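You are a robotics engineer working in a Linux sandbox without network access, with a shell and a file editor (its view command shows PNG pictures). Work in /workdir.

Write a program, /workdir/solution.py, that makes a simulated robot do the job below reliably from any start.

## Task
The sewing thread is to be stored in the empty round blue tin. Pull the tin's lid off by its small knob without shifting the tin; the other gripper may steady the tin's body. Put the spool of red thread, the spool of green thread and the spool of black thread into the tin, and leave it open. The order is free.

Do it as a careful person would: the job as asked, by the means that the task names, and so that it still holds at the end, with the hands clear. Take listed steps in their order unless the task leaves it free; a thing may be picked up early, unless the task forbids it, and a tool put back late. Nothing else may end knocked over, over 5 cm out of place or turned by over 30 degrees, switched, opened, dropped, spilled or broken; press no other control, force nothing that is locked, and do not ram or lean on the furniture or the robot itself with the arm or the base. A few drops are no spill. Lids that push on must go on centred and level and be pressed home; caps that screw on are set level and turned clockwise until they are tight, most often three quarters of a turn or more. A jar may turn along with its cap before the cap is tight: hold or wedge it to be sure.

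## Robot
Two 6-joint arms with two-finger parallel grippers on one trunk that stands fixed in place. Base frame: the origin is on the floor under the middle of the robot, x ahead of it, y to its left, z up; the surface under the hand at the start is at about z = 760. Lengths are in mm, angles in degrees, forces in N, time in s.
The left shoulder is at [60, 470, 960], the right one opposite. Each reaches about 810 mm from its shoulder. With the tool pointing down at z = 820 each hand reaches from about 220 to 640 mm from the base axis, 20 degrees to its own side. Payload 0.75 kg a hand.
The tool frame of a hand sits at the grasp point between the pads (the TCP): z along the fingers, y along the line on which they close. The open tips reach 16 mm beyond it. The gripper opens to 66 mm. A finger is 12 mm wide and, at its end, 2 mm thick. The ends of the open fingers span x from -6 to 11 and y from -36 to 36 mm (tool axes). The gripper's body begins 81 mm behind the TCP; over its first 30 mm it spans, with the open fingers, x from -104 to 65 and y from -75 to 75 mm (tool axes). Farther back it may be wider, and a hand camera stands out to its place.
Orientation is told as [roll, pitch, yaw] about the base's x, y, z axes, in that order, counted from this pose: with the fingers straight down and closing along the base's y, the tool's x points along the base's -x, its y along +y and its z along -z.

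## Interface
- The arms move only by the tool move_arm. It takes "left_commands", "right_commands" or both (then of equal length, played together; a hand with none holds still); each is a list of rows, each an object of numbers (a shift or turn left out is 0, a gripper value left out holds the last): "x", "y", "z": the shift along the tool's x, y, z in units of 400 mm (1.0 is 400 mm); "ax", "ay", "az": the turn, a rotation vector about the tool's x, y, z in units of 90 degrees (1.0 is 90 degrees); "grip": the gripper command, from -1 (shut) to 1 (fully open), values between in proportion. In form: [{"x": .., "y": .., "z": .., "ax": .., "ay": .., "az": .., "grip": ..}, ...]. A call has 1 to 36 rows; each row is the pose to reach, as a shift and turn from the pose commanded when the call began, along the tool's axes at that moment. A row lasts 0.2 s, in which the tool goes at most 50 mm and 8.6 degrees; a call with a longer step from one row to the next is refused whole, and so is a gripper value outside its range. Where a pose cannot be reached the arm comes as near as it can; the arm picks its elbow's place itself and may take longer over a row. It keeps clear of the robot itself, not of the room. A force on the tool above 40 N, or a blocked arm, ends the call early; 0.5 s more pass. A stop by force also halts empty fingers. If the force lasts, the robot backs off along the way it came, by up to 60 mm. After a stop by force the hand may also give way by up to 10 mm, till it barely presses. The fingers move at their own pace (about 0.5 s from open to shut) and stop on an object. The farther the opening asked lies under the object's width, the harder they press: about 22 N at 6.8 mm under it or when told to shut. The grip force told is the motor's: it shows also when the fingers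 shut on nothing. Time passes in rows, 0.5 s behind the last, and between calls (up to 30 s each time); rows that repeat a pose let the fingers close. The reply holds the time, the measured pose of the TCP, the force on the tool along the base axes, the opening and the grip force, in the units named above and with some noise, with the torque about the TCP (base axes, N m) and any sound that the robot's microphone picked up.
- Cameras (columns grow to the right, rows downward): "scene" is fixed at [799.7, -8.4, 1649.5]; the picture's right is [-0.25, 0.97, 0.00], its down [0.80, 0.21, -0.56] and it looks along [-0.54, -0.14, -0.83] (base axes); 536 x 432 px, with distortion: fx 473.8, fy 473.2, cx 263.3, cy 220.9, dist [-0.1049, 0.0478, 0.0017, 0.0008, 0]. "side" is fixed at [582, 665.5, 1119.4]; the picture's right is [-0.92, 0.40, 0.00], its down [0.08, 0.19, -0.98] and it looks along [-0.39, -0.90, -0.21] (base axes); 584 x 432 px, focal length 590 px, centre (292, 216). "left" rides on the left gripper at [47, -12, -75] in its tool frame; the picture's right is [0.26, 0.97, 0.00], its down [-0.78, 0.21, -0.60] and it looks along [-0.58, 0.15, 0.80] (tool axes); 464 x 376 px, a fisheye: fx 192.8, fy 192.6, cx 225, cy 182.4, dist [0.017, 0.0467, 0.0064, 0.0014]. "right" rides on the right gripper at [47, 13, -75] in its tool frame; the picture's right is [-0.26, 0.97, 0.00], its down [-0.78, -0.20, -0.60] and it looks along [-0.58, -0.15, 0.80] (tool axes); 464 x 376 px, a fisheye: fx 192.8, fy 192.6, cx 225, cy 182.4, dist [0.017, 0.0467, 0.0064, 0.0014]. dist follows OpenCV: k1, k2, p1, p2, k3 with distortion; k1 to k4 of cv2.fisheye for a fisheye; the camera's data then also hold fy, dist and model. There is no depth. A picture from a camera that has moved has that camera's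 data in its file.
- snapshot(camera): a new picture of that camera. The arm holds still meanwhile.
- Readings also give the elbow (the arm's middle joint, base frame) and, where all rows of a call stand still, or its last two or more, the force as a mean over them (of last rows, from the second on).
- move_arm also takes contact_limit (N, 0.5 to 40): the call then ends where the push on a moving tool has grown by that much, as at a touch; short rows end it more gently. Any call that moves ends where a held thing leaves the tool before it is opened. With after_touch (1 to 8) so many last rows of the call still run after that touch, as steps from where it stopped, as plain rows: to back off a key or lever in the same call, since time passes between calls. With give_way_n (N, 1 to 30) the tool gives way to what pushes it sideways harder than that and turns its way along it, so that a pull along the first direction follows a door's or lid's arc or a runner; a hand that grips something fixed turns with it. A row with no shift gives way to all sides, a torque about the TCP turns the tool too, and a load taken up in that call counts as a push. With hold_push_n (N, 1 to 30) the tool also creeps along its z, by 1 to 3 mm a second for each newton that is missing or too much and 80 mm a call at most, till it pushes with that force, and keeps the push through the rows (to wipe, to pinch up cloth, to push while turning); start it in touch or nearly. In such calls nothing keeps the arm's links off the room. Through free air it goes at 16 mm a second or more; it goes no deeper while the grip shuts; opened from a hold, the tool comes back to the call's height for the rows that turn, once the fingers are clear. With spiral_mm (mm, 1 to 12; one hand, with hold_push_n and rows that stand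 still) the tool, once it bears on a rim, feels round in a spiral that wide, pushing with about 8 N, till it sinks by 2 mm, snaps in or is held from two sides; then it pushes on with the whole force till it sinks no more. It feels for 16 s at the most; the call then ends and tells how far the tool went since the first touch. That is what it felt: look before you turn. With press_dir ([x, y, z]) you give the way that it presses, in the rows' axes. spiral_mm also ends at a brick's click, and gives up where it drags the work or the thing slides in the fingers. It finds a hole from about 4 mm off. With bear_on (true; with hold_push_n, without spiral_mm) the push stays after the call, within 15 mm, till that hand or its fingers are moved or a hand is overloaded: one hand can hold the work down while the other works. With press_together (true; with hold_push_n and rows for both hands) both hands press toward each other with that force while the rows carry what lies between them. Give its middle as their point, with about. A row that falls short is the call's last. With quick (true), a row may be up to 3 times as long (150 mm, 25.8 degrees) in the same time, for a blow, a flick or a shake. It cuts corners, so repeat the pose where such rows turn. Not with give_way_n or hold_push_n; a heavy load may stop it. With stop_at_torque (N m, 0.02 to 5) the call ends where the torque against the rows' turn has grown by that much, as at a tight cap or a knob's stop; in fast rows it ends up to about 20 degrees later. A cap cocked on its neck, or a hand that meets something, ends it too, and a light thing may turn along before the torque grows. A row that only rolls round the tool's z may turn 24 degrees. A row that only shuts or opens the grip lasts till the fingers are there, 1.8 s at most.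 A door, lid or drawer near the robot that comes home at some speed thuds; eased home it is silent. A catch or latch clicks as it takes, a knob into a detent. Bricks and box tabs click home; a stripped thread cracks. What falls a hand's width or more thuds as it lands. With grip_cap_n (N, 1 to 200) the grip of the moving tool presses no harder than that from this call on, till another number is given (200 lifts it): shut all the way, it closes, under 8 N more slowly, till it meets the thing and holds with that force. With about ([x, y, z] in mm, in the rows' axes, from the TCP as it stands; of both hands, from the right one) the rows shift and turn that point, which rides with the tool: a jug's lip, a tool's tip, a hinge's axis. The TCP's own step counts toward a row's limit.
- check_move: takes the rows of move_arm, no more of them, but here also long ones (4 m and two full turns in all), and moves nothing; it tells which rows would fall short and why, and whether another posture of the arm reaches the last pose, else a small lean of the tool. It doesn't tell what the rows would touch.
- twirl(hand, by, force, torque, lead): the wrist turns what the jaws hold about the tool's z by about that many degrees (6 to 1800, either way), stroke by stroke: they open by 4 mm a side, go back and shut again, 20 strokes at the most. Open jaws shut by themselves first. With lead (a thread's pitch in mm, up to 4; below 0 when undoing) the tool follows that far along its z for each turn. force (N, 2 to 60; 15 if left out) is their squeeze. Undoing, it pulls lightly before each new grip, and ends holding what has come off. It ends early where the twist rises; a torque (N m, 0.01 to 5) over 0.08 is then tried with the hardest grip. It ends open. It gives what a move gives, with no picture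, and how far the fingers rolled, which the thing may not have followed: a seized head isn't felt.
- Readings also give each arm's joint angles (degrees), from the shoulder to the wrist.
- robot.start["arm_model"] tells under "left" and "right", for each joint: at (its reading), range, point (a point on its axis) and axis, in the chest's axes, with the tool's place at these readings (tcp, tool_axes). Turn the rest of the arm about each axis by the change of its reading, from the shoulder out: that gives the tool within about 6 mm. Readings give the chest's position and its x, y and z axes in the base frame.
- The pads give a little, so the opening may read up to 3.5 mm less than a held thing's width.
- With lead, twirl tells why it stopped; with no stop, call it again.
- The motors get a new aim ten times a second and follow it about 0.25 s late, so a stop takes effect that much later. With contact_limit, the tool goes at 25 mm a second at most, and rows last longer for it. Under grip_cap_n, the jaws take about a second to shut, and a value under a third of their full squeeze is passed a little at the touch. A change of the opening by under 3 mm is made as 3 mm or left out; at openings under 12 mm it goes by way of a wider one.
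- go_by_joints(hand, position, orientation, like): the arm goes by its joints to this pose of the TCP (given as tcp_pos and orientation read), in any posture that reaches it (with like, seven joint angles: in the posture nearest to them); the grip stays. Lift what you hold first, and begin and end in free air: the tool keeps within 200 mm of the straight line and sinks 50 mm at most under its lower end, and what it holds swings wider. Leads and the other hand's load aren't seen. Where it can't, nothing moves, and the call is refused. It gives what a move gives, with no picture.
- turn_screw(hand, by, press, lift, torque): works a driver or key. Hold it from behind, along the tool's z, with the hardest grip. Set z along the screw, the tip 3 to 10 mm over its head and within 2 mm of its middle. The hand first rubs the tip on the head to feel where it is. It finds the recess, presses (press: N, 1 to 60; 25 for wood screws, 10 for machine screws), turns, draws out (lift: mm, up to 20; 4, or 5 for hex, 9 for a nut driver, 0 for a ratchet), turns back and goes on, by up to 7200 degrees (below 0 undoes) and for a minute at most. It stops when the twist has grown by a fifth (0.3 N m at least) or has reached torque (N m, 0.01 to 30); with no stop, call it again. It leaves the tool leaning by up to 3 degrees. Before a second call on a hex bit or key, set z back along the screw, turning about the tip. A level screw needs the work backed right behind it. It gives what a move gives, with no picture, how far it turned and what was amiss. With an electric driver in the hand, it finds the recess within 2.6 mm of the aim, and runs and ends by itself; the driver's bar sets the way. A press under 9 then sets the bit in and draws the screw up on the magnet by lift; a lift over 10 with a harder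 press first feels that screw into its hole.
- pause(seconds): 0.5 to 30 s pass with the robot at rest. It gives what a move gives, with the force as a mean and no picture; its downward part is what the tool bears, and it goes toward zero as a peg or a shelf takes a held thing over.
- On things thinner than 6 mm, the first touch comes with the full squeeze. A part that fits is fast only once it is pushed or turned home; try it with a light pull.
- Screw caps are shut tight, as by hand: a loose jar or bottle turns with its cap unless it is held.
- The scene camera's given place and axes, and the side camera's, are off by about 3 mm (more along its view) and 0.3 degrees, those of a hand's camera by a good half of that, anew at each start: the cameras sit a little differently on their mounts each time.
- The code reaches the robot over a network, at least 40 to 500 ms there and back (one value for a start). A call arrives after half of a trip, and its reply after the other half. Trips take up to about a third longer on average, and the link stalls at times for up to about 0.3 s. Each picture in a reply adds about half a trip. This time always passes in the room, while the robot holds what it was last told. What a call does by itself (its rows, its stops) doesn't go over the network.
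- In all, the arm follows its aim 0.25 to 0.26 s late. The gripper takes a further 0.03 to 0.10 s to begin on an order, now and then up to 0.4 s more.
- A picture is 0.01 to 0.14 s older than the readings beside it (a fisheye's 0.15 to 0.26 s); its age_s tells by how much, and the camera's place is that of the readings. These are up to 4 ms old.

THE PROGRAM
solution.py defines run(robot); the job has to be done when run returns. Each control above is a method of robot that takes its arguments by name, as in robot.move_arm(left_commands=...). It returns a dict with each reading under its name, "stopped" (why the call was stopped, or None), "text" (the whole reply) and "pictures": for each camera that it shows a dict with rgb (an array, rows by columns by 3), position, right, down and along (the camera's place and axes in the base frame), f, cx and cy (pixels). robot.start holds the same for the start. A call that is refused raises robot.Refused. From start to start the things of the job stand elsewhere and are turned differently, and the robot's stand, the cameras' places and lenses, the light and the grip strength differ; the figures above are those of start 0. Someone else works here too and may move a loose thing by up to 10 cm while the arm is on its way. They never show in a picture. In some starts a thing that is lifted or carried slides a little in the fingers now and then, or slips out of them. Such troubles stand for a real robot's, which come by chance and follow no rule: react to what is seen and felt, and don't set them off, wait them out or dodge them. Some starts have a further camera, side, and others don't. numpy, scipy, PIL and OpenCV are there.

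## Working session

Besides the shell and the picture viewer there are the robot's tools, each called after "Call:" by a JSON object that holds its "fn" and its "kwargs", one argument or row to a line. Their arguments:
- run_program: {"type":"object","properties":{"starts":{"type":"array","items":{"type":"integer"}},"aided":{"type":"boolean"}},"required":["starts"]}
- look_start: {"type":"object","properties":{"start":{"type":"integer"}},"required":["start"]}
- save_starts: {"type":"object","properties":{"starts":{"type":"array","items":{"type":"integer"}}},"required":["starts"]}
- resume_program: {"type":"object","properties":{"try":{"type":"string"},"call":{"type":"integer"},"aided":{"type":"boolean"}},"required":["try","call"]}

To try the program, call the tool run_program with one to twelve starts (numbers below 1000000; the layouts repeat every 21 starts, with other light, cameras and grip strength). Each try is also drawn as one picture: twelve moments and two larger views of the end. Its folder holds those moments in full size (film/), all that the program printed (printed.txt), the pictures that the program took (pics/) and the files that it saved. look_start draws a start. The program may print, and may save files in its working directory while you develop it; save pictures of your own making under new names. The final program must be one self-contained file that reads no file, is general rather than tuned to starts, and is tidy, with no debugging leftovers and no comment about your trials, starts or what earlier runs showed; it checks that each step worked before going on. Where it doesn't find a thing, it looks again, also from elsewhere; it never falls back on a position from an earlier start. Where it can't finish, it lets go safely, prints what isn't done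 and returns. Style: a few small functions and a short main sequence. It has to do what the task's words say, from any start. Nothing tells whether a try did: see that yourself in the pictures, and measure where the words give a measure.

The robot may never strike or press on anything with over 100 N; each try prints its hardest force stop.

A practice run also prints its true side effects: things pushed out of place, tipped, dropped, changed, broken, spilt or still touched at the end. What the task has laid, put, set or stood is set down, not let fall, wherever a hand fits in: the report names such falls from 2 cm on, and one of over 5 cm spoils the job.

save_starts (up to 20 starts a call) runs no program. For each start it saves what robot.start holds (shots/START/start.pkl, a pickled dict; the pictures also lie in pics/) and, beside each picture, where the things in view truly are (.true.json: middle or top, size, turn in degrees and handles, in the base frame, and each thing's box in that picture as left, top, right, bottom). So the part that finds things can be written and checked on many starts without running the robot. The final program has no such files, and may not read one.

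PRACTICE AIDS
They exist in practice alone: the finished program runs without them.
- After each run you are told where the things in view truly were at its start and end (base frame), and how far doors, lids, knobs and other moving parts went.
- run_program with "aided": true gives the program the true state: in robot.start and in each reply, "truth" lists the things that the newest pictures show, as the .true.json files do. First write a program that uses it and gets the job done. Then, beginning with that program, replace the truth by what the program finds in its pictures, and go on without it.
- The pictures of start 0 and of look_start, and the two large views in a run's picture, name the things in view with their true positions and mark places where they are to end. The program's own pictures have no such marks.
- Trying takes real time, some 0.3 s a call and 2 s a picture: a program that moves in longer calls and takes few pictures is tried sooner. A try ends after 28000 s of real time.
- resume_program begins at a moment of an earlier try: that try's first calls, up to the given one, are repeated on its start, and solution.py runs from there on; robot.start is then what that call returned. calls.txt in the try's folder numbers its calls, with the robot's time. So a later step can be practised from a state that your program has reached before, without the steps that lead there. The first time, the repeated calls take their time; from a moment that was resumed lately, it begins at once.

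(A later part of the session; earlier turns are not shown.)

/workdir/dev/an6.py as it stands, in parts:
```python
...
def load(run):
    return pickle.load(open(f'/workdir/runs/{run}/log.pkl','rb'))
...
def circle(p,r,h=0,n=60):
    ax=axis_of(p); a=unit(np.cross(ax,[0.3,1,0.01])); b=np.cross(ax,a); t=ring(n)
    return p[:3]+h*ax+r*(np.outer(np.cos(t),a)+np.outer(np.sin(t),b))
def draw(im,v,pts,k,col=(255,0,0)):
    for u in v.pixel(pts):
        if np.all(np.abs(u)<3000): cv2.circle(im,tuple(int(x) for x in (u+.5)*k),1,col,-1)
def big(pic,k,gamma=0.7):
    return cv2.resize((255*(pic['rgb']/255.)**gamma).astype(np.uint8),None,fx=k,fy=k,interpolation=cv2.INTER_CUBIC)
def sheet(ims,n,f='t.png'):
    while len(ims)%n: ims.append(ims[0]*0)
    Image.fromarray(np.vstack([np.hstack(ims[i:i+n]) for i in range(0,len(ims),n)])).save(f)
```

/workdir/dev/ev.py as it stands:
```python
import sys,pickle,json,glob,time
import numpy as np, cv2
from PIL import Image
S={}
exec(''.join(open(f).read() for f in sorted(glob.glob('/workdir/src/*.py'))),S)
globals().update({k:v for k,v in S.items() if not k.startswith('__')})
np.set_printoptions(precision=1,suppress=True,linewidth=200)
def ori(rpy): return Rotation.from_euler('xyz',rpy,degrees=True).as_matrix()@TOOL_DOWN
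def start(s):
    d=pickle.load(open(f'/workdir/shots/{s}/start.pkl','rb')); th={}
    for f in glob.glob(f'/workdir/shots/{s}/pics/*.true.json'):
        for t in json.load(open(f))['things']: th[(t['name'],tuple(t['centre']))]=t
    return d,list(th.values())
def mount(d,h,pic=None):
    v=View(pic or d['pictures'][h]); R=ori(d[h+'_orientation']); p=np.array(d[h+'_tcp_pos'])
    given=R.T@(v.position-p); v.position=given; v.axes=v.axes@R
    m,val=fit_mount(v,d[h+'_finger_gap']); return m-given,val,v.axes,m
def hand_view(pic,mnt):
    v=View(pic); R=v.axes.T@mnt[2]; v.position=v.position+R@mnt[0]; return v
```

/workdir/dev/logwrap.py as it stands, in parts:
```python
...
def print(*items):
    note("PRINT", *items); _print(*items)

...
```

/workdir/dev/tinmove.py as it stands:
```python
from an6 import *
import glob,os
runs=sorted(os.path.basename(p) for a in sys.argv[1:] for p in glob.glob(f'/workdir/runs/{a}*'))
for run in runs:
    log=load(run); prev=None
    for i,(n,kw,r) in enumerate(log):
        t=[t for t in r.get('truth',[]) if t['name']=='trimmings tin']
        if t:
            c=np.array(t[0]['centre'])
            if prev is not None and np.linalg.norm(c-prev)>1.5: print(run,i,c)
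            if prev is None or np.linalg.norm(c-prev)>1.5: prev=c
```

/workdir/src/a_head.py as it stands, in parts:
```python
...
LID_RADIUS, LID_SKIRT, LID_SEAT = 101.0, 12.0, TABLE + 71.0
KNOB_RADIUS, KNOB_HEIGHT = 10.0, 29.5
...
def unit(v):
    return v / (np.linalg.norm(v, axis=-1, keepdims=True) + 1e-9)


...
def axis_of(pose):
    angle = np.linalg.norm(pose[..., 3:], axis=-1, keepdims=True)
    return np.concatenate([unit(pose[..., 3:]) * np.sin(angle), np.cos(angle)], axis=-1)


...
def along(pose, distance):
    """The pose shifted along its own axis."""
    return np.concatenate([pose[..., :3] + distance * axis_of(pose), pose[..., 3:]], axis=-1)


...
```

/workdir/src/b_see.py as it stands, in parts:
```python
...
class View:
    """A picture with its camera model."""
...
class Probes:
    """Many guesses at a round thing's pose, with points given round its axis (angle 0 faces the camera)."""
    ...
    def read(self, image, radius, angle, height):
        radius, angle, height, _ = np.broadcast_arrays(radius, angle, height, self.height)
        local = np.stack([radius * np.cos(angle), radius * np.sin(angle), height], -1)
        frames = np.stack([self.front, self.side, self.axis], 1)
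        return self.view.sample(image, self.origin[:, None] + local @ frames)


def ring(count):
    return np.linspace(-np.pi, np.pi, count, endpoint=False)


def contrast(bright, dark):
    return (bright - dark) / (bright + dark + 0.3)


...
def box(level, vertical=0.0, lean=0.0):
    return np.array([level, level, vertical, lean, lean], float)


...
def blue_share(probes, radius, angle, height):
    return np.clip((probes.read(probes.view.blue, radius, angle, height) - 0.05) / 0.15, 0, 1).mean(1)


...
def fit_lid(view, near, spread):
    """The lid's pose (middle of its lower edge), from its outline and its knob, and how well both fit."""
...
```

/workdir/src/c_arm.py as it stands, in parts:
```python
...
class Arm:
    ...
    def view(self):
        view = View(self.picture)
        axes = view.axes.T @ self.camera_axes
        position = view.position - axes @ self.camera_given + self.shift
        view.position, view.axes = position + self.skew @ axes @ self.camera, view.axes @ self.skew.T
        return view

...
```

Call:
{"fn": "run_program", "kwargs": {
  "starts": [106,112,113,114,115,116,117,118,119,120,127,134],
  "aided": true
}}

```text
start 106: the program ran to its end; ended at 320 s after 249 calls; force stops 0; side effects: none; picture: runs/017_start106/film.png
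truly, at the start (base frame, mm): trimmings tin middle [500.0, 50.0, 802.0], turned 90.0 degrees; thread spool middle [370.0, 168.0, 781.0], turned -135.0 degrees; thread spool middle [361.0, -177.0, 781.0], turned -26.0 degrees; thread spool middle [478.0, -167.0, 781.0], turned 137.0 degrees; lid middle [500.0, 50.0, 848.0], turned 90.0 degrees
truly, at the end (base frame, mm): trimmings tin middle [500.0, 50.0, 802.0], turned 90.0 degrees; thread spool middle [505.0, 82.0, 785.0], turned -178.0 degrees; thread spool middle [536.0, -4.0, 785.0], turned -5.0 degrees; thread spool middle [494.0, 37.0, 785.0], turned 149.0 degrees; lid middle [510.0, 445.0, 777.0], turned 88.0 degrees; outlet switch middle [400.0, 762.0, 765.0], turned to 12.0 degrees (shut -12.0, open 12.0); glue gun plug middle [480.0, 762.0, 774.0], turned 90.0 degrees; ornament stand middle [722.0, -530.0, 864.0], turned 90.0 degrees; bead bowl middle [700.0, -350.0, 783.0], turned 90.0 degrees
truly, parts that move: outlet switch turns from -12 (shut) to 12 (open) degrees: 12 at the start, 12 to 12 on the way, 12 at the end
The three spools are in the open tin.

start 112: the program ran to its end; ended at 317 s after 227 calls; force stops 0; side effects: none; picture: runs/017_start112/film.png
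truly, at the start (base frame, mm): trimmings tin middle [450.0, -100.0, 802.0], turned 90.0 degrees; thread spool middle [388.0, 81.0, 781.0], turned -179.0 degrees; thread spool middle [369.0, -295.0, 781.0], turned -80.0 degrees; thread spool middle [441.0, -419.0, 781.0], turned 15.0 degrees; lid middle [450.0, -100.0, 848.0], turned 90.0 degrees
truly, at the end (base frame, mm): trimmings tin middle [450.0, -100.0, 802.0], turned 90.0 degrees; thread spool middle [498.0, -63.0, 785.0], turned -164.0 degrees; thread spool middle [422.0, -120.0, 785.0], turned -67.0 degrees; thread spool middle [469.0, -111.0, 785.0], turned 50.0 degrees; lid middle [437.0, -577.0, 777.0], turned 91.0 degrees; glue gun plug middle [430.0, 612.0, 774.0], turned 90.0 degrees; outlet switch middle [350.0, 612.0, 765.0], turned to 12.0 degrees (shut -12.0, open 12.0); bead bowl middle [650.0, -500.0, 783.0], turned 90.0 degrees; lid middle [765.0, -470.0, 844.0], turned 90.0 degrees; ornament stand middle [672.0, -680.0, 864.0], turned 90.0 degrees
truly, parts that move: outlet switch turns from -12 (shut) to 12 (open) degrees: 12 at the start, 12 to 12 on the way, 12 at the end
The three spools are in the open tin.

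start 113: the program ran to its end; ended at 357 s after 251 calls; force stops 0; side effects: none; picture: runs/017_start113/film.png
truly, at the start (base frame, mm): trimmings tin middle [550.0, 0.0, 802.0], turned 90.0 degrees; thread spool middle [519.0, 210.0, 781.0], turned 9.0 degrees; thread spool middle [470.0, -192.0, 781.0], turned -5.0 degrees; thread spool middle [516.0, -138.0, 781.0], turned 138.0 degrees; lid middle [550.0, 0.0, 848.0], turned 90.0 degrees
truly, at the end (base frame, mm): trimmings tin middle [552.0, 3.0, 802.0], turned 90.0 degrees; thread spool middle [530.0, 20.0, 785.0], turned -7.0 degrees; thread spool middle [536.0, -16.0, 785.0], turned 5.0 degrees; thread spool middle [598.0, -8.0, 785.0], turned 98.0 degrees; lid middle [542.0, 426.0, 777.0], turned 92.0 degrees; outlet switch middle [450.0, 712.0, 765.0], turned to 12.0 degrees (shut -12.0, open 12.0); glue gun plug middle [530.0, 712.0, 774.0], turned 90.0 degrees; bead bowl middle [750.0, -400.0, 783.0], turned 90.0 degrees
truly, parts that move: outlet switch turns from -12 (shut) to 12 (open) degrees: 12 at the start, 12 to 12 on the way, 12 at the end
The three spools are in the open tin.

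start 114: the program ran to its end; ended at 297 s after 235 calls; force stops 0; side effects: none; picture: runs/017_start114/film.png
truly, at the start (base frame, mm): trimmings tin middle [450.0, -100.0, 802.0], turned 90.0 degrees; thread spool middle [439.0, 82.0, 781.0], turned -34.0 degrees; thread spool middle [345.0, -382.0, 781.0], turned -139.0 degrees; thread spool middle [534.0, -351.0, 781.0], turned 150.0 degrees; lid middle [450.0, -100.0, 848.0], turned 90.0 degrees
truly, at the end (base frame, mm): trimmings tin middle [451.0, -101.0, 802.0], turned 90.0 degrees; thread spool middle [478.0, -45.0, 785.0], turned 14.0 degrees; thread spool middle [422.0, -127.0, 785.0], turned -111.0 degrees; thread spool middle [477.0, -107.0, 785.0], turned 179.0 degrees; lid middle [473.0, -554.0, 777.0], turned 90.0 degrees; glue gun plug middle [430.0, 612.0, 774.0], turned 90.0 degrees; outlet switch middle [350.0, 612.0, 765.0], turned to 12.0 degrees (shut -12.0, open 12.0); bead bowl middle [650.0, -500.0, 783.0], turned 90.0 degrees; lid middle [765.0, -470.0, 844.0], turned 90.0 degrees; ornament stand middle [672.0, -680.0, 864.0], turned 90.0 degrees; bead jar middle [765.0, -470.0, 804.0], turned 90.0 degrees
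truly, parts that move: outlet switch turns from -12 (shut) to 12 (open) degrees: 12 at the start, 12 to 12 on the way, 12 at the end
The three spools are in the open tin.

start 115: the program ran to its end; ended at 358 s after 248 calls; force stops 0; side effects: none; picture: runs/017_start115/film.png
truly, at the start (base frame, mm): trimmings tin middle [500.0, 50.0, 802.0], turned 90.0 degrees; thread spool middle [482.0, 201.0, 781.0], turned -48.0 degrees; thread spool middle [455.0, -155.0, 781.0], turned 22.0 degrees; thread spool middle [509.0, -241.0, 781.0], turned 4.0 degrees; lid middle [500.0, 50.0, 848.0], turned 90.0 degrees
truly, at the end (base frame, mm): trimmings tin middle [499.0, 49.0, 802.0], turned 90.0 degrees; thread spool middle [476.0, 77.0, 785.0], turned -18.0 degrees; thread spool middle [545.0, 45.0, 785.0], turned 64.0 degrees; thread spool middle [486.0, 25.0, 785.0], turned 35.0 degrees; lid middle [491.0, 426.0, 777.0], turned 91.0 degrees; outlet switch middle [400.0, 762.0, 765.0], turned to 12.0 degrees (shut -12.0, open 12.0); glue gun plug middle [480.0, 762.0, 774.0], turned 90.0 degrees; bead bowl middle [700.0, -350.0, 783.0], turned 90.0 degrees; ornament stand middle [722.0, -530.0, 864.0], turned 90.0 degrees
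truly, parts that move: outlet switch turns from -12 (shut) to 12 (open) degrees: 12 at the start, 12 to 12 on the way, 12 at the end
Trouble: the black spool is not where it was
The three spools are in the open tin.

start 116: the program ran to its end; ended at 359 s after 256 calls; force stops 0; side effects: none; picture: runs/017_start116/film.png
truly, at the start (base frame, mm): trimmings tin middle [450.0, 0.0, 802.0], turned 90.0 degrees; thread spool middle [349.0, 179.0, 781.0], turned -161.0 degrees; thread spool middle [323.0, -164.0, 781.0], turned -12.0 degrees; thread spool middle [521.0, -134.0, 781.0], turned -27.0 degrees; lid middle [450.0, 0.0, 848.0], turned 90.0 degrees
truly, at the end (base frame, mm): trimmings tin middle [450.0, 1.0, 802.0], turned 90.0 degrees; thread spool middle [499.0, -24.0, 785.0], turned -100.0 degrees; thread spool middle [434.0, -27.0, 785.0], turned 4.0 degrees; thread spool middle [481.0, 50.0, 785.0], turned -62.0 degrees; lid middle [445.0, 382.0, 777.0], turned 89.0 degrees; glue gun plug middle [430.0, 712.0, 774.0], turned 90.0 degrees; outlet switch middle [350.0, 712.0, 765.0], turned to 12.0 degrees (shut -12.0, open 12.0); bead bowl middle [650.0, -400.0, 783.0], turned 90.0 degrees; ornament stand middle [673.0, -580.0, 864.0], turned 90.0 degrees; lid middle [765.0, -370.0, 844.0], turned 90.0 degrees; yarn ball middle [729.0, 279.0, 806.0], turned 110.0 degrees
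truly, parts that move: outlet switch turns from -12 (shut) to 12 (open) degrees: 12 at the start, 12 to 12 on the way, 12 at the end
The three spools are in the open tin.

start 117: the program ran to its end; ended at 299 s after 223 calls; force stops 0; side effects: none; picture: runs/017_start117/film.png
truly, at the start (base frame, mm): trimmings tin middle [450.0, -100.0, 802.0], turned 90.0 degrees; thread spool middle [304.0, 151.0, 781.0], turned 106.0 degrees; thread spool middle [463.0, -291.0, 781.0], turned -144.0 degrees; thread spool middle [428.0, -231.0, 781.0], turned -135.0 degrees; lid middle [450.0, -100.0, 848.0], turned 90.0 degrees
truly, at the end (base frame, mm): trimmings tin middle [448.0, -100.0, 802.0], turned 90.0 degrees; thread spool middle [469.0, -44.0, 785.0], turned 113.0 degrees; thread spool middle [427.0, -122.0, 785.0], turned -86.0 degrees; thread spool middle [495.0, -108.0, 785.0], turned 150.0 degrees; lid middle [411.0, -487.0, 777.0], turned 90.0 degrees; glue gun plug middle [430.0, 612.0, 774.0], turned 90.0 degrees; outlet switch middle [350.0, 612.0, 765.0], turned to 12.0 degrees (shut -12.0, open 12.0); bead bowl middle [650.0, -500.0, 783.0], turned 90.0 degrees; lid middle [765.0, -470.0, 844.0], turned 90.0 degrees; ornament stand middle [672.0, -680.0, 864.0], turned 90.0 degrees
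truly, parts that move: outlet switch turns from -12 (shut) to 12 (open) degrees: 12 at the start, 12 to 12 on the way, 12 at the end
The three spools are in the open tin.

start 118: the program ran to its end; ended at 391 s after 225 calls; force stops 0; side effects: none; picture: runs/017_start118/film.png
truly, at the start (base frame, mm): trimmings tin middle [450.0, -100.0, 802.0], turned 90.0 degrees; thread spool middle [325.0, 146.0, 781.0], turned -175.0 degrees; thread spool middle [509.0, -241.0, 781.0], turned -59.0 degrees; thread spool middle [514.0, -301.0, 781.0], turned 120.0 degrees; lid middle [450.0, -100.0, 848.0], turned 90.0 degrees
truly, at the end (base frame, mm): trimmings tin middle [449.0, -99.0, 802.0], turned 90.0 degrees; thread spool middle [469.0, -130.0, 785.0], turned 103.0 degrees; thread spool middle [421.0, -117.0, 785.0], turned -123.0 degrees; thread spool middle [481.0, -67.0, 785.0], turned 142.0 degrees; lid middle [413.0, -479.0, 777.0], turned 90.0 degrees; glue gun plug middle [430.0, 612.0, 774.0], turned 90.0 degrees; outlet switch middle [350.0, 612.0, 765.0], turned to 12.0 degrees (shut -12.0, open 12.0); bead bowl middle [650.0, -500.0, 783.0], turned 90.0 degrees; lid middle [765.0, -470.0, 844.0], turned 90.0 degrees; ornament stand middle [673.0, -680.0, 864.0], turned 90.0 degrees; bead jar middle [765.0, -470.0, 804.0], turned 90.0 degrees
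truly, parts that move: outlet switch turns from -12 (shut) to 12 (open) degrees: 12 at the start, 12 to 12 on the way, 12 at the end
The three spools are in the open tin.

start 119: the program ran to its end; ended at 322 s after 249 calls; force stops 0; side effects: none; picture: runs/017_start119/film.png
truly, at the start (base frame, mm): trimmings tin middle [450.0, -100.0, 802.0], turned 90.0 degrees; thread spool middle [476.0, 57.0, 781.0], turned 49.0 degrees; thread spool middle [372.0, -312.0, 781.0], turned 127.0 degrees; thread spool middle [515.0, -288.0, 781.0], turned -88.0 degrees; lid middle [450.0, -100.0, 848.0], turned 90.0 degrees
truly, at the end (base frame, mm): trimmings tin middle [451.0, -102.0, 802.0], turned 90.0 degrees; thread spool middle [440.0, -89.0, 785.0], turned 50.0 degrees; thread spool middle [488.0, -70.0, 785.0], turned 155.0 degrees; thread spool middle [456.0, -135.0, 785.0], turned -22.0 degrees; lid middle [447.0, -485.0, 777.0], turned 86.0 degrees; glue gun plug middle [430.0, 612.0, 774.0], turned 90.0 degrees; outlet switch middle [350.0, 612.0, 765.0], turned to 12.0 degrees (shut -12.0, open 12.0); bead bowl middle [650.0, -500.0, 783.0], turned 90.0 degrees; lid middle [765.0, -470.0, 844.0], turned 90.0 degrees; ornament stand middle [672.0, -680.0, 864.0], turned 90.0 degrees
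truly, parts that move: outlet switch turns from -12 (shut) to 12 (open) degrees: 12 at the start, 12 to 12 on the way, 12 at the end
Trouble: the green spool is not where it was
Trouble: the black spool is not where it was
The three spools are in the open tin.

start 120: the program ran to its end; ended at 331 s after 224 calls; force stops 0; side effects: none; picture: runs/017_start120/film.png
truly, at the start (base frame, mm): trimmings tin middle [450.0, -100.0, 802.0], turned 90.0 degrees; thread spool middle [488.0, 78.0, 781.0], turned 152.0 degrees; thread spool middle [402.0, -324.0, 781.0], turned -174.0 degrees; thread spool middle [464.0, -376.0, 781.0], turned -143.0 degrees; lid middle [450.0, -100.0, 848.0], turned 90.0 degrees
truly, at the end (base frame, mm): trimmings tin middle [450.0, -100.0, 802.0], turned 90.0 degrees; thread spool middle [440.0, -86.0, 785.0], turned 137.0 degrees; thread spool middle [486.0, -64.0, 785.0], turned -154.0 degrees; thread spool middle [457.0, -130.0, 785.0], turned -68.0 degrees; lid middle [430.0, -596.0, 777.0], turned 90.0 degrees; glue gun plug middle [430.0, 612.0, 774.0], turned 90.0 degrees; outlet switch middle [350.0, 612.0, 765.0], turned to 12.0 degrees (shut -12.0, open 12.0); bead bowl middle [650.0, -500.0, 783.0], turned 90.0 degrees; lid middle [765.0, -470.0, 844.0], turned 90.0 degrees; ornament stand middle [673.0, -680.0, 864.0], turned 90.0 degrees
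truly, parts that move: outlet switch turns from -12 (shut) to 12 (open) degrees: 12 at the start, 12 to 12 on the way, 12 at the end
The three spools are in the open tin.

start 127: the program ran to its end; ended at 367 s after 256 calls; force stops 0; side effects: none; picture: runs/017_start127/film.png
truly, at the start (base frame, mm): trimmings tin middle [500.0, 50.0, 802.0], turned 90.0 degrees; thread spool middle [370.0, 168.0, 781.0], turned -135.0 degrees; thread spool middle [361.0, -177.0, 781.0], turned -26.0 degrees; thread spool middle [478.0, -167.0, 781.0], turned 137.0 degrees; lid middle [500.0, 50.0, 848.0], turned 90.0 degrees
truly, at the end (base frame, mm): trimmings tin middle [499.0, 48.0, 802.0], turned 91.0 degrees; thread spool middle [488.0, 83.0, 785.0], turned -147.0 degrees; thread spool middle [533.0, -5.0, 785.0], turned -5.0 degrees; thread spool middle [482.0, 30.0, 785.0], turned 149.0 degrees; lid middle [508.0, 432.0, 777.0], turned 88.0 degrees; outlet switch middle [400.0, 762.0, 765.0], turned to 12.0 degrees (shut -12.0, open 12.0); glue gun plug middle [480.0, 762.0, 774.0], turned 90.0 degrees; ornament stand middle [722.0, -530.0, 864.0], turned 90.0 degrees; bead bowl middle [700.0, -350.0, 783.0], turned 90.0 degrees
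truly, parts that move: outlet switch turns from -12 (shut) to 12 (open) degrees: 12 at the start, 12 to 12 on the way, 12 at the end
The three spools are in the open tin.

start 134: the program ran to its end; ended at 342 s after 271 calls; force stops 0; side effects: none; picture: runs/017_start134/film.png
truly, at the start (base frame, mm): trimmings tin middle [550.0, 0.0, 802.0], turned 90.0 degrees; thread spool middle [519.0, 210.0, 781.0], turned 9.0 degrees; thread spool middle [470.0, -192.0, 781.0], turned -5.0 degrees; thread spool middle [516.0, -138.0, 781.0], turned 138.0 degrees; lid middle [550.0, 0.0, 848.0], turned 90.0 degrees
truly, at the end (base frame, mm): trimmings tin middle [552.0, 1.0, 802.0], turned 90.0 degrees; thread spool middle [540.0, 22.0, 785.0], turned -7.0 degrees; thread spool middle [600.0, -5.0, 785.0], turned 60.0 degrees; thread spool middle [541.0, -12.0, 785.0], turned 121.0 degrees; lid middle [529.0, 412.0, 777.0], turned 89.0 degrees; outlet switch middle [450.0, 712.0, 765.0], turned to 12.0 degrees (shut -12.0, open 12.0); glue gun plug middle [530.0, 712.0, 774.0], turned 90.0 degrees; bead bowl middle [750.0, -400.0, 783.0], turned 90.0 degrees
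truly, parts that move: outlet switch turns from -12 (shut) to 12 (open) degrees: 12 at the start, 12 to 12 on the way, 12 at the end
Trouble: the green spool is not where it was
The three spools are in the open tin.
```

```bash
cd /workdir/dev; cat lid3.out | grep -v "^016_start1\(0[1-9]\|1\)" ; python3 tinmove.py 016 017; python3 moved.py 017; grep -h -B3 "green spool is not" ../runs/017_start119/notes.txt ../runs/017_start134/notes.txt; grep -h -B3 "black spool is not" ../runs/017_start119/notes.txt
```

```text
014_start33 14 tilt 0 est 1 knob err [ 0.9 -1.7  0.9] fit 0.14
014_start33 15 tilt 0 est 1 knob err [ 0.8 -1.9  1.2] fit 0.15
014_start33 45 tilt 28 est 30 knob err [-1.6  4.   1.9] fit 0.15
014_start33 49 tilt 28 est 30 knob err [-1.6  4.7  1.8] fit 0.14
014_start42 19 tilt 0 est 2 knob err [ 1.5 -6.4  0.9] fit 0.15
014_start42 20 tilt 0 est 2 knob err [  3.7 -10.7   2.9] fit 0.14
014_start42 77 tilt 0 est 1 knob err [ 1.9 -4.5  0.4] fit 0.15
014_start42 79 tilt 0 est 2 knob err [  4.3 -11.2   2.5] fit 0.14
014_start42 141 tilt 0 est 2 knob err [ 3.  -8.6  1.1] fit 0.14
014_start42 143 tilt 0 est 2 knob err [  3.7 -11.2   3.7] fit 0.14
014_start42 200 tilt 0 est 1 knob err [ 3.2 -9.7  1.4] fit 0.15
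014_start42 202 tilt 0 est 1 knob err [  3.3 -11.    2.2] fit 0.15
014_start53 14 tilt 0 est 0 knob err [-1.4  0.   1.1] fit 0.14
014_start53 15 tilt 0 est 0 knob err [-2.   0.7  0.9] fit 0.14
014_start53 63 tilt 29 est 35 knob err [-15.   11.5  18.4] fit 0.03
014_start53 74 tilt 29 est 31 knob err [ -7.5 -12.1   4.9] fit 0.11
014_start53 78 tilt 29 est 30 knob err [ -7.7 -12.2   5. ] fit 0.07
014_start58 17 tilt 0 est 0 knob err [ 1.4 -1.8  3. ] fit 0.15
014_start58 18 tilt 0 est 0 knob err [ 0.8 -2.4  3.1] fit 0.15
014_start58 48 tilt 10 est 10 knob err [ 4.1 -4.2  2.3] fit 0.13
014_start58 52 tilt 10 est 8 knob err [ 3.9 -5.6  2.6] fit 0.1
014_start59 14 tilt 0 est 1 knob err [-0.8  0.7  0.9] fit 0.17
014_start59 15 tilt 0 est 0 knob err [-1.2 -0.1  0.9] fit 0.17
014_start59 55 tilt 12 est 12 knob err [ 0.5 -2.9  1.1] fit 0.15
014_start59 58 tilt 12 est 12 knob err [ 0.3 -4.   1.2] fit 0.15
014_start69 19 tilt 0 est 0 knob err [-2.4 -0.5  3.1] fit 0.16
014_start69 20 tilt 0 est 0 knob err [-3.1 -2.1  3.6] fit 0.15
014_start69 72 tilt 28 est 29 knob err [1.2 3.9 5.9] fit 0.13
014_start69 76 tilt 28 est 31 knob err [ 6.3  7.9 10.9] fit 0.16
014_start69 295 tilt 0 est 11 knob err [ 28.8 -83.  -13.2] fit 0.06
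015_start23 17 tilt 0 est 1 knob err [0.6 1.1 2.6] fit 0.15
015_start23 18 tilt 0 est 1 knob err [-0.1  1.4  2.4] fit 0.15
015_start23 52 tilt 28 est 30 knob err [-15.2  18.6   6.9] fit 0.06
015_start23 56 tilt 28 est 33 knob err [-16.   24.6  11.8] fit 0.07
015_start23 103 tilt 28 est 31 knob err [-10.8  17.9   7.5] fit 0.06
015_start23 107 tilt 28 est 33 knob err [-16.5  23.1   9.4] fit 0.07
015_start23 140 tilt 28 est 30 knob err [-15.8  17.9   8. ] fit 0.06
015_start23 144 tilt 28 est 32 knob err [-18.7  24.   12.7] fit 0.06
015_start29 14 tilt 0 est 1 knob err [-1.1 -1.1  3.6] fit 0.13
015_start29 15 tilt 0 est 1 knob err [-2.8  0.8  4. ] fit 0.14
015_start29 50 tilt 8 est 8 knob err [ -1.4 -25.3   2. ] fit 0.14
015_start29 52 tilt 8 est 9 knob err [ -2.6 -24.3   3.2] fit 0.15
015_start33 14 tilt 0 est 0 knob err [-0.1 -1.   0.8] fit 0.14
015_start33 15 tilt 0 est 1 knob err [-0.2 -1.   0.6] fit 0.14
015_start33 82 tilt 28 est 28 knob err [-2.2  5.8  2. ] fit 0.14
015_start33 85 tilt 28 est 29 knob err [-2.1  6.2  1.4] fit 0.14
015_start35 14 tilt 0 est 0 knob err [ 2.1 -0.1  3.7] fit 0.18
015_start35 15 tilt 0 est 0 knob err [ 1.8 -2.8  4.9] fit 0.18
015_start35 67 tilt 29 est 30 knob err [-16.3   0.1  -2.8] fit 0.12
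015_start35 71 tilt 29 est 30 knob err [-16.2  -4.3  -5.3] fit 0.14
015_start42 21 tilt 0 est 1 knob err [ 0.5 -2.5  1.8] fit 0.14
015_start42 22 tilt 0 est 0 knob err [ 1.3 -8.   3.6] fit 0.15
015_start42 65 tilt 9 est 10 knob err [-1.3 -1.8  1. ] fit 0.14
015_start42 66 tilt 9 est 10 knob err [-0.6 -7.3  2.5] fit 0.15
015_start57 14 tilt 0 est 0 knob err [-0.9  1.7  2.1] fit 0.12
015_start57 15 tilt 0 est 0 knob err [-1.3  1.4  2.1] fit 0.13
015_start57 48 tilt 11 est 13 knob err [-2.4  2.7  3.6] fit 0.14
015_start57 51 tilt 11 est 12 knob err [-3.   1.5  3.3] fit 0.14
015_start69 26 tilt 0 est 0 knob err [-1.9  5.6  1.5] fit 0.16
015_start69 27 tilt 0 est 0 knob err [-2.5  0.9  4. ] fit 0.15
015_start69 70 tilt 28 est 30 knob err [2.9 7.7 8.5] fit 0.16
015_start69 74 tilt 28 est 31 knob err [ 6.  10.4 11.7] fit 0.16
016_start100 14 tilt 0 est 1 knob err [8.8 8.3 2.1] fit 0.16
016_start100 15 tilt 0 est 2 knob err [8.2 9.6 2.5] fit 0.16
016_start100 54 tilt 10 est 11 knob err [8.2 3.2 4.6] fit 0.14
016_start100 58 tilt 10 est 11 knob err [7.5 4.3 0.7] fit 0.14
016_start105 67 [ 448. -100.  802.]
016_start105 195 [ 450. -100.  802.]
016_start107 35 [500.  52. 802.]
017_start113 56 [551.   2. 802.]
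017_start114 34 [ 450. -102.  802.]
017_start115 40 [498.  49. 802.]
017_start117 31 [ 448. -100.  802.]
017_start119 25 [ 451. -102.  802.]
017_start127 41 [498.  50. 802.]
017_start127 44 [499.  48. 802.]
017_start134 53 [552.   0. 802.]
017_start115 190 spool now at (514.0, -235.0, 781.0) hand dist 83.0
017_start115 191 spool now at (568.0, -172.0, 781.0) hand dist 114.0
017_start119 34 right lid slid [-5.  -2.7  4.3] tilt 0 5 gap 20.0
017_start119 77 spool now at (366.0, -339.0, 781.0) hand dist 81.0
017_start119 78 spool now at (353.0, -394.0, 781.0) hand dist 106.0
017_start134 209 spool now at (418.0, -276.0, 781.0) hand dist 124.0
  69 grasp 16.60 6.00
  73 spool green [-1.3 -2.1  1.3  0.   0. ] 0.66
  80 spool green [  4.1  -6.9 -11.   -0.2   0.2] 0.00
  80 PRINT Trouble: the green spool is not where it was
--
 203 grasp 2.28 36.00
 206 spool green [-1.4  0.2  0.4 -0.  -0. ] 0.81
 212 spool green [  4.1  -6.9 -11.   -0.2   0.2] 0.00
 212 PRINT Trouble: the green spool is not where it was
 135 plan black right 9.69
 135 grasp 9.69 0.00
 138 spool black [-9.7  8.4 -7.2 -0.1  0.2] 0.09
 138 PRINT Trouble: the black spool is not where it was
```

```bash
cd /workdir/dev; sed -n '/^ 13[0-9]/,/^ 16[0-9]/p' ../runs/017_start119/notes.txt | head -20; cat > lid4.py <<'E'
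from an6 import *
L=pickle.load(open('lids.pkl','rb'))
def vw(c):
    v=View(c['view']); v.position,v.axes=c['V']['position'],c['V']['axes']; return v
if __name__=='__main__':
    ims=[]
    for c in L:
        if (c['run'],c['i']) in (('015_start23',52),('015_start23',56),('014_start53',63),('014_start53',78),('015_start69',74)):
            v=vw(c); im=big(c['view'],1.3,0.8); p=c['est']
            draw(im,v,circle(p,101,0,90),1.3); draw(im,v,circle(p,101,12,90),1.3,(0,255,0)); draw(im,v,circle(p,10,29.5,20),1.3,(255,255,0)); ims.append(im)
    log=load('017_start119'); ims.append(big(log[138][2]['pictures']['right'],1.3,0.8))
    sheet(ims,3)
E
python3 lid4.py
```

```text
 134 tin [452.  -93.6 845.    0.    0. ] 0.00 0.25
 135 seek green [493.2 -60.  781.4  -0.   -0. ] 0.66
 135 plan black right 9.69
 135 grasp 9.69 0.00
 138 spool black [-9.7  8.4 -7.2 -0.1  0.2] 0.09
 138 PRINT Trouble: the black spool is not where it was
 141 tin [452.1 -93.6 845.    0.    0. ] 0.00 0.25
 142 seek green [493.6 -59.7 781.   -0.   -0. ] 0.65
 143 seek black [ 505.4 -282.4  773.    -1.5   -0.5] 0.53
 146 seek black [ 505.4 -282.4  773.    -1.5   -0.5] 0.53
 146 seek black [ 533.4 -265.1  779.9   -0.1    0. ] 0.82
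 146 plan black right 15.59
 146 grasp 15.59 0.00
 149 spool black [-21.1 -15.    0.2   0.1  -0. ] 0.54
 149 grasp 16.07 0.00
 153 spool black [-0.8  2.  -1.7 -0.   0. ] 0.66
 159 spool black [ 3.2 -1.2  3.7  0.   0. ] 0.48
 159 miss [-2.7 -1.9 27.6]
 162 spool black [ 1.3  0.5 -0.6  0.   0. ] 0.56
```

View /workdir/dev/t.png

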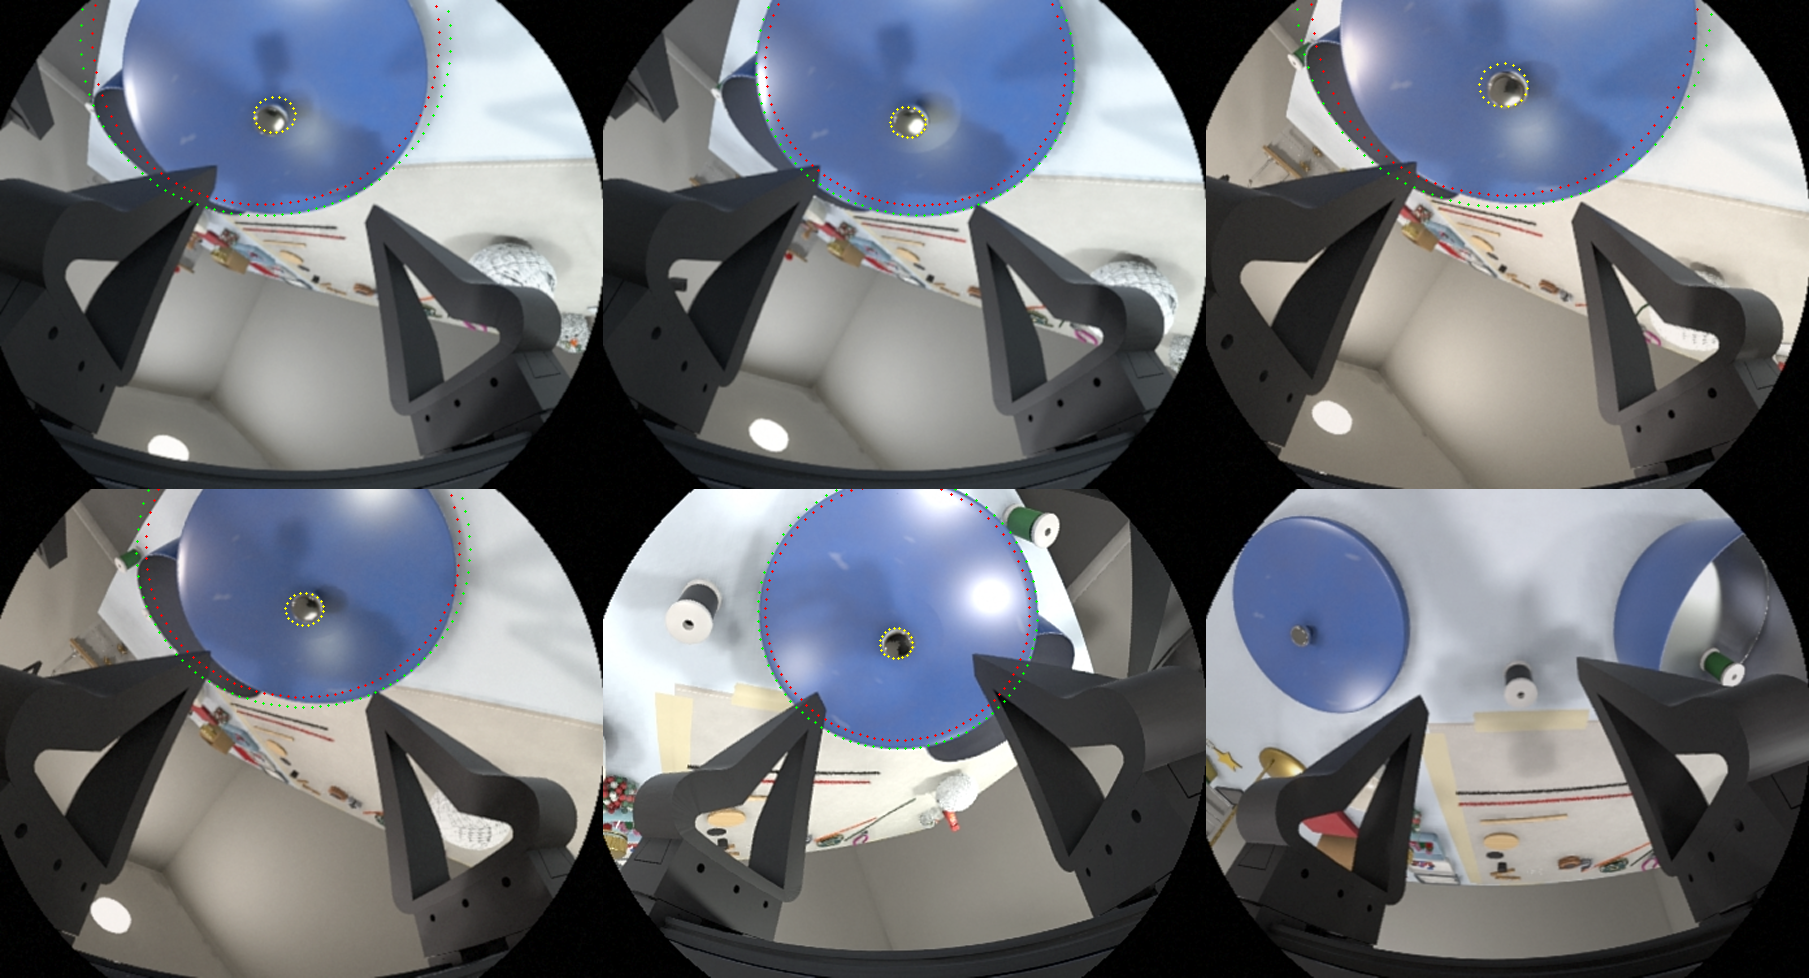

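```bash
cd /workdir/dev; cat > lid5.py <<'E'
from lid4 import *
import ev
def make(mode):
    def outline(view,poses,coarseness):
        probes=Probes(view,poses)
        top=blue_share(probes,np.resize([45,85],24),ring(24),LID_SKIRT)
        angle,step=ring(72),1.2*probes.pixel_size+14*coarseness
        level=np.where(probes.offset*np.cos(angle)>LID_RADIUS,0,LID_SKIRT)
        img={'old':view.light,'blue':view.other,'max':np.maximum(view.light,view.other)}[mode]
        o,i=(probes.read(img,LID_RADIUS+s,angle,level) for s in (step,-step))
        return np.clip(contrast(o,i),0,0.45-0.25*coarseness).mean(1)*np.minimum(top/0.5,1)
    return outline
if __name__=='__main__':
  for k,c in enumerate(L):
    if c['tilt']<20 and k%5: continue
    v=vw(c); v.other=np.clip(0.8-v.blue,0,0.8)*(v.rgb.max(2)>0.03); row=[]
    ax=-c['V']['tool'][:,2]
    near=np.r_[c['knob']-KNOB_HEIGHT*axis_of(c['est'])+[8,-8,5],c['est'][3:]]
    for mode in ('old','blue','max'):
        ev.S['lid_outline']=make(mode)
        lid,fit=fit_lid(v,near,box(110,25)); kn=along(lid,KNOB_HEIGHT)[:3]
        ray=unit(c['knob']-v.position)
        row.append('%s d %5.1f t %2.0f f %.2f o %.2f'%(mode,(kn-c['knob'])@ray,np.degrees(np.hypot(*lid[3:])),fit,ev.S['lid_outline'](v,lid[None],0)[0]))
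    print(c['run'],'%3d'%c['i'],'tilt %2d'%c['tilt'],' | '.join(row),flush=True)
E
time python3 lid5.py
```

```text
014_start33  14 tilt  0 old d  -0.8 t  1 f 0.14 o 0.17 | blue d   0.5 t  1 f 0.14 o 0.19 | max d  -0.7 t  1 f 0.14 o 0.17
014_start33  45 tilt 28 old d   0.8 t 30 f 0.15 o 0.15 | blue d   2.0 t 30 f 0.16 o 0.18 | max d   0.9 t 30 f 0.16 o 0.16
014_start33  49 tilt 28 old d   1.0 t 30 f 0.13 o 0.13 | blue d   1.9 t 30 f 0.15 o 0.18 | max d   0.8 t 30 f 0.15 o 0.15
014_start42  20 tilt  0 old d -13.2 t  2 f 0.15 o 0.17 | blue d -12.0 t  2 f 0.15 o 0.19 | max d -12.9 t  2 f 0.15 o 0.17
014_start42 200 tilt  0 old d -13.4 t  1 f 0.15 o 0.17 | blue d -12.3 t  1 f 0.15 o 0.19 | max d -13.2 t  1 f 0.15 o 0.17
014_start53  63 tilt 29 old d   2.1 t 31 f 0.11 o 0.11 | blue d   7.8 t 35 f 0.07 o 0.19 | max d   1.7 t 32 f 0.11 o 0.11
014_start53  74 tilt 29 old d   3.1 t 31 f 0.11 o 0.11 | blue d  27.7 t 30 f 0.07 o 0.09 | max d   2.1 t 33 f 0.10 o 0.10
014_start53  78 tilt 29 old d -26.2 t 33 f 0.04 o 0.07 | blue d   2.3 t 31 f 0.12 o 0.20 | max d   1.0 t 32 f 0.11 o 0.11
014_start58  52 tilt 10 old d  -3.8 t  8 f 0.10 o 0.10 | blue d  -2.3 t  8 f 0.14 o 0.14 | max d  -3.4 t  9 f 0.11 o 0.11
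014_start69  19 tilt  0 old d  -5.6 t  0 f 0.16 o 0.20 | blue d  -4.7 t  1 f 0.15 o 0.22 | max d  -5.5 t  0 f 0.16 o 0.20
014_start69  72 tilt 28 old d  -4.5 t 29 f 0.14 o 0.18 | blue d  -4.0 t 30 f 0.14 o 0.21 | max d  -4.4 t 30 f 0.14 o 0.20
014_start69  76 tilt 28 old d -10.9 t 31 f 0.16 o 0.16 | blue d -10.0 t 31 f 0.16 o 0.22 | max d -10.9 t 31 f 0.17 o 0.18
015_start23  17 tilt  0 old d  -2.4 t  1 f 0.15 o 0.15 | blue d  -1.3 t  1 f 0.14 o 0.18 | max d  -2.3 t  1 f 0.15 o 0.15
015_start23  52 tilt 28 old d -22.5 t 29 f 0.07 o 0.07 | blue d  -2.1 t 25 f 0.13 o 0.16 | max d  -4.5 t 26 f 0.11 o 0.11
015_start23  56 tilt 28 old d  -4.9 t 27 f 0.08 o 0.09 | blue d  -0.9 t 26 f 0.13 o 0.19 | max d  -2.3 t 27 f 0.14 o 0.14
015_start23 103 tilt 28 old d -21.4 t 31 f 0.06 o 0.07 | blue d  -3.1 t 26 f 0.12 o 0.16 | max d  -4.3 t 26 f 0.11 o 0.11
015_start23 107 tilt 28 old d  -1.6 t 25 f 0.07 o 0.10 | blue d   0.4 t 27 f 0.12 o 0.19 | max d  -0.9 t 27 f 0.13 o 0.14
015_start23 140 tilt 28 old d -22.5 t 30 f 0.06 o 0.07 | blue d  -2.3 t 26 f 0.13 o 0.16 | max d  -4.5 t 27 f 0.11 o 0.11
015_start23 144 tilt 28 old d  -6.0 t 26 f 0.06 o 0.09 | blue d  -1.2 t 27 f 0.14 o 0.18 | max d  -1.9 t 27 f 0.14 o 0.14
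015_start29  50 tilt  8 old d  -2.5 t  8 f 0.14 o 0.15 | blue d  -1.7 t  8 f 0.14 o 0.20 | max d  -2.4 t  8 f 0.14 o 0.15
015_start33  82 tilt 28 old d   1.6 t 28 f 0.14 o 0.14 | blue d   2.7 t 29 f 0.15 o 0.18 | max d   1.2 t 29 f 0.15 o 0.16
015_start33  85 tilt 28 old d   1.7 t 29 f 0.14 o 0.14 | blue d   2.6 t 29 f 0.16 o 0.18 | max d   1.3 t 29 f 0.15 o 0.15
015_start35  67 tilt 29 old d  -3.6 t 30 f 0.12 o 0.12 | blue d  -2.7 t 30 f 0.15 o 0.17 | max d  -3.6 t 30 f 0.15 o 0.15
015_start35  71 tilt 29 old d  -2.2 t 30 f 0.14 o 0.14 | blue d  -1.3 t 30 f 0.17 o 0.18 | max d  -1.8 t 30 f 0.17 o 0.17
015_start42  21 tilt  0 old d  -1.9 t  1 f 0.14 o 0.17 | blue d  -0.4 t  1 f 0.14 o 0.20 | max d  -1.6 t  1 f 0.14 o 0.17
015_start57  15 tilt  0 old d  -2.0 t  0 f 0.13 o 0.15 | blue d  -0.8 t  0 f 0.13 o 0.19 | max d  -1.9 t  0 f 0.13 o 0.15
015_start69  70 tilt 28 old d  -2.5 t 30 f 0.17 o 0.19 | blue d  -1.8 t 30 f 0.16 o 0.22 | max d  -2.4 t 30 f 0.17 o 0.21
015_start69  74 tilt 28 old d  -1.5 t 31 f 0.16 o 0.16 | blue d  -0.6 t 31 f 0.17 o 0.21 | max d  -1.8 t 31 f 0.17 o 0.17
016_start100  58 tilt 10 old d  -0.6 t 11 f 0.14 o 0.14 | blue d   0.4 t 11 f 0.14 o 0.17 | max d  -0.6 t 11 f 0.14 o 0.15
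016_start103  14 tilt  0 old d  -1.9 t  1 f 0.15 o 0.16 | blue d  -1.0 t  1 f 0.15 o 0.21 | max d  -1.8 t  1 f 0.15 o 0.17
016_start105  25 tilt  0 old d  -2.3 t  0 f 0.16 o 0.20 | blue d  -1.1 t  1 f 0.15 o 0.19 | max d  -2.1 t  1 f 0.16 o 0.20
016_start108  22 tilt  0 old d  -2.2 t  0 f 0.17 o 0.21 | blue d  -1.1 t  1 f 0.17 o 0.22 | max d  -2.0 t  0 f 0.17 o 0.20
016_start110  15 tilt  0 old d  -3.4 t  0 f 0.16 o 0.19 | blue d  -2.0 t  1 f 0.16 o 0.20 | max d  -2.9 t  1 f 0.16 o 0.18
real	0m39.364s
user	0m36.966s
sys	0m2.610s
```

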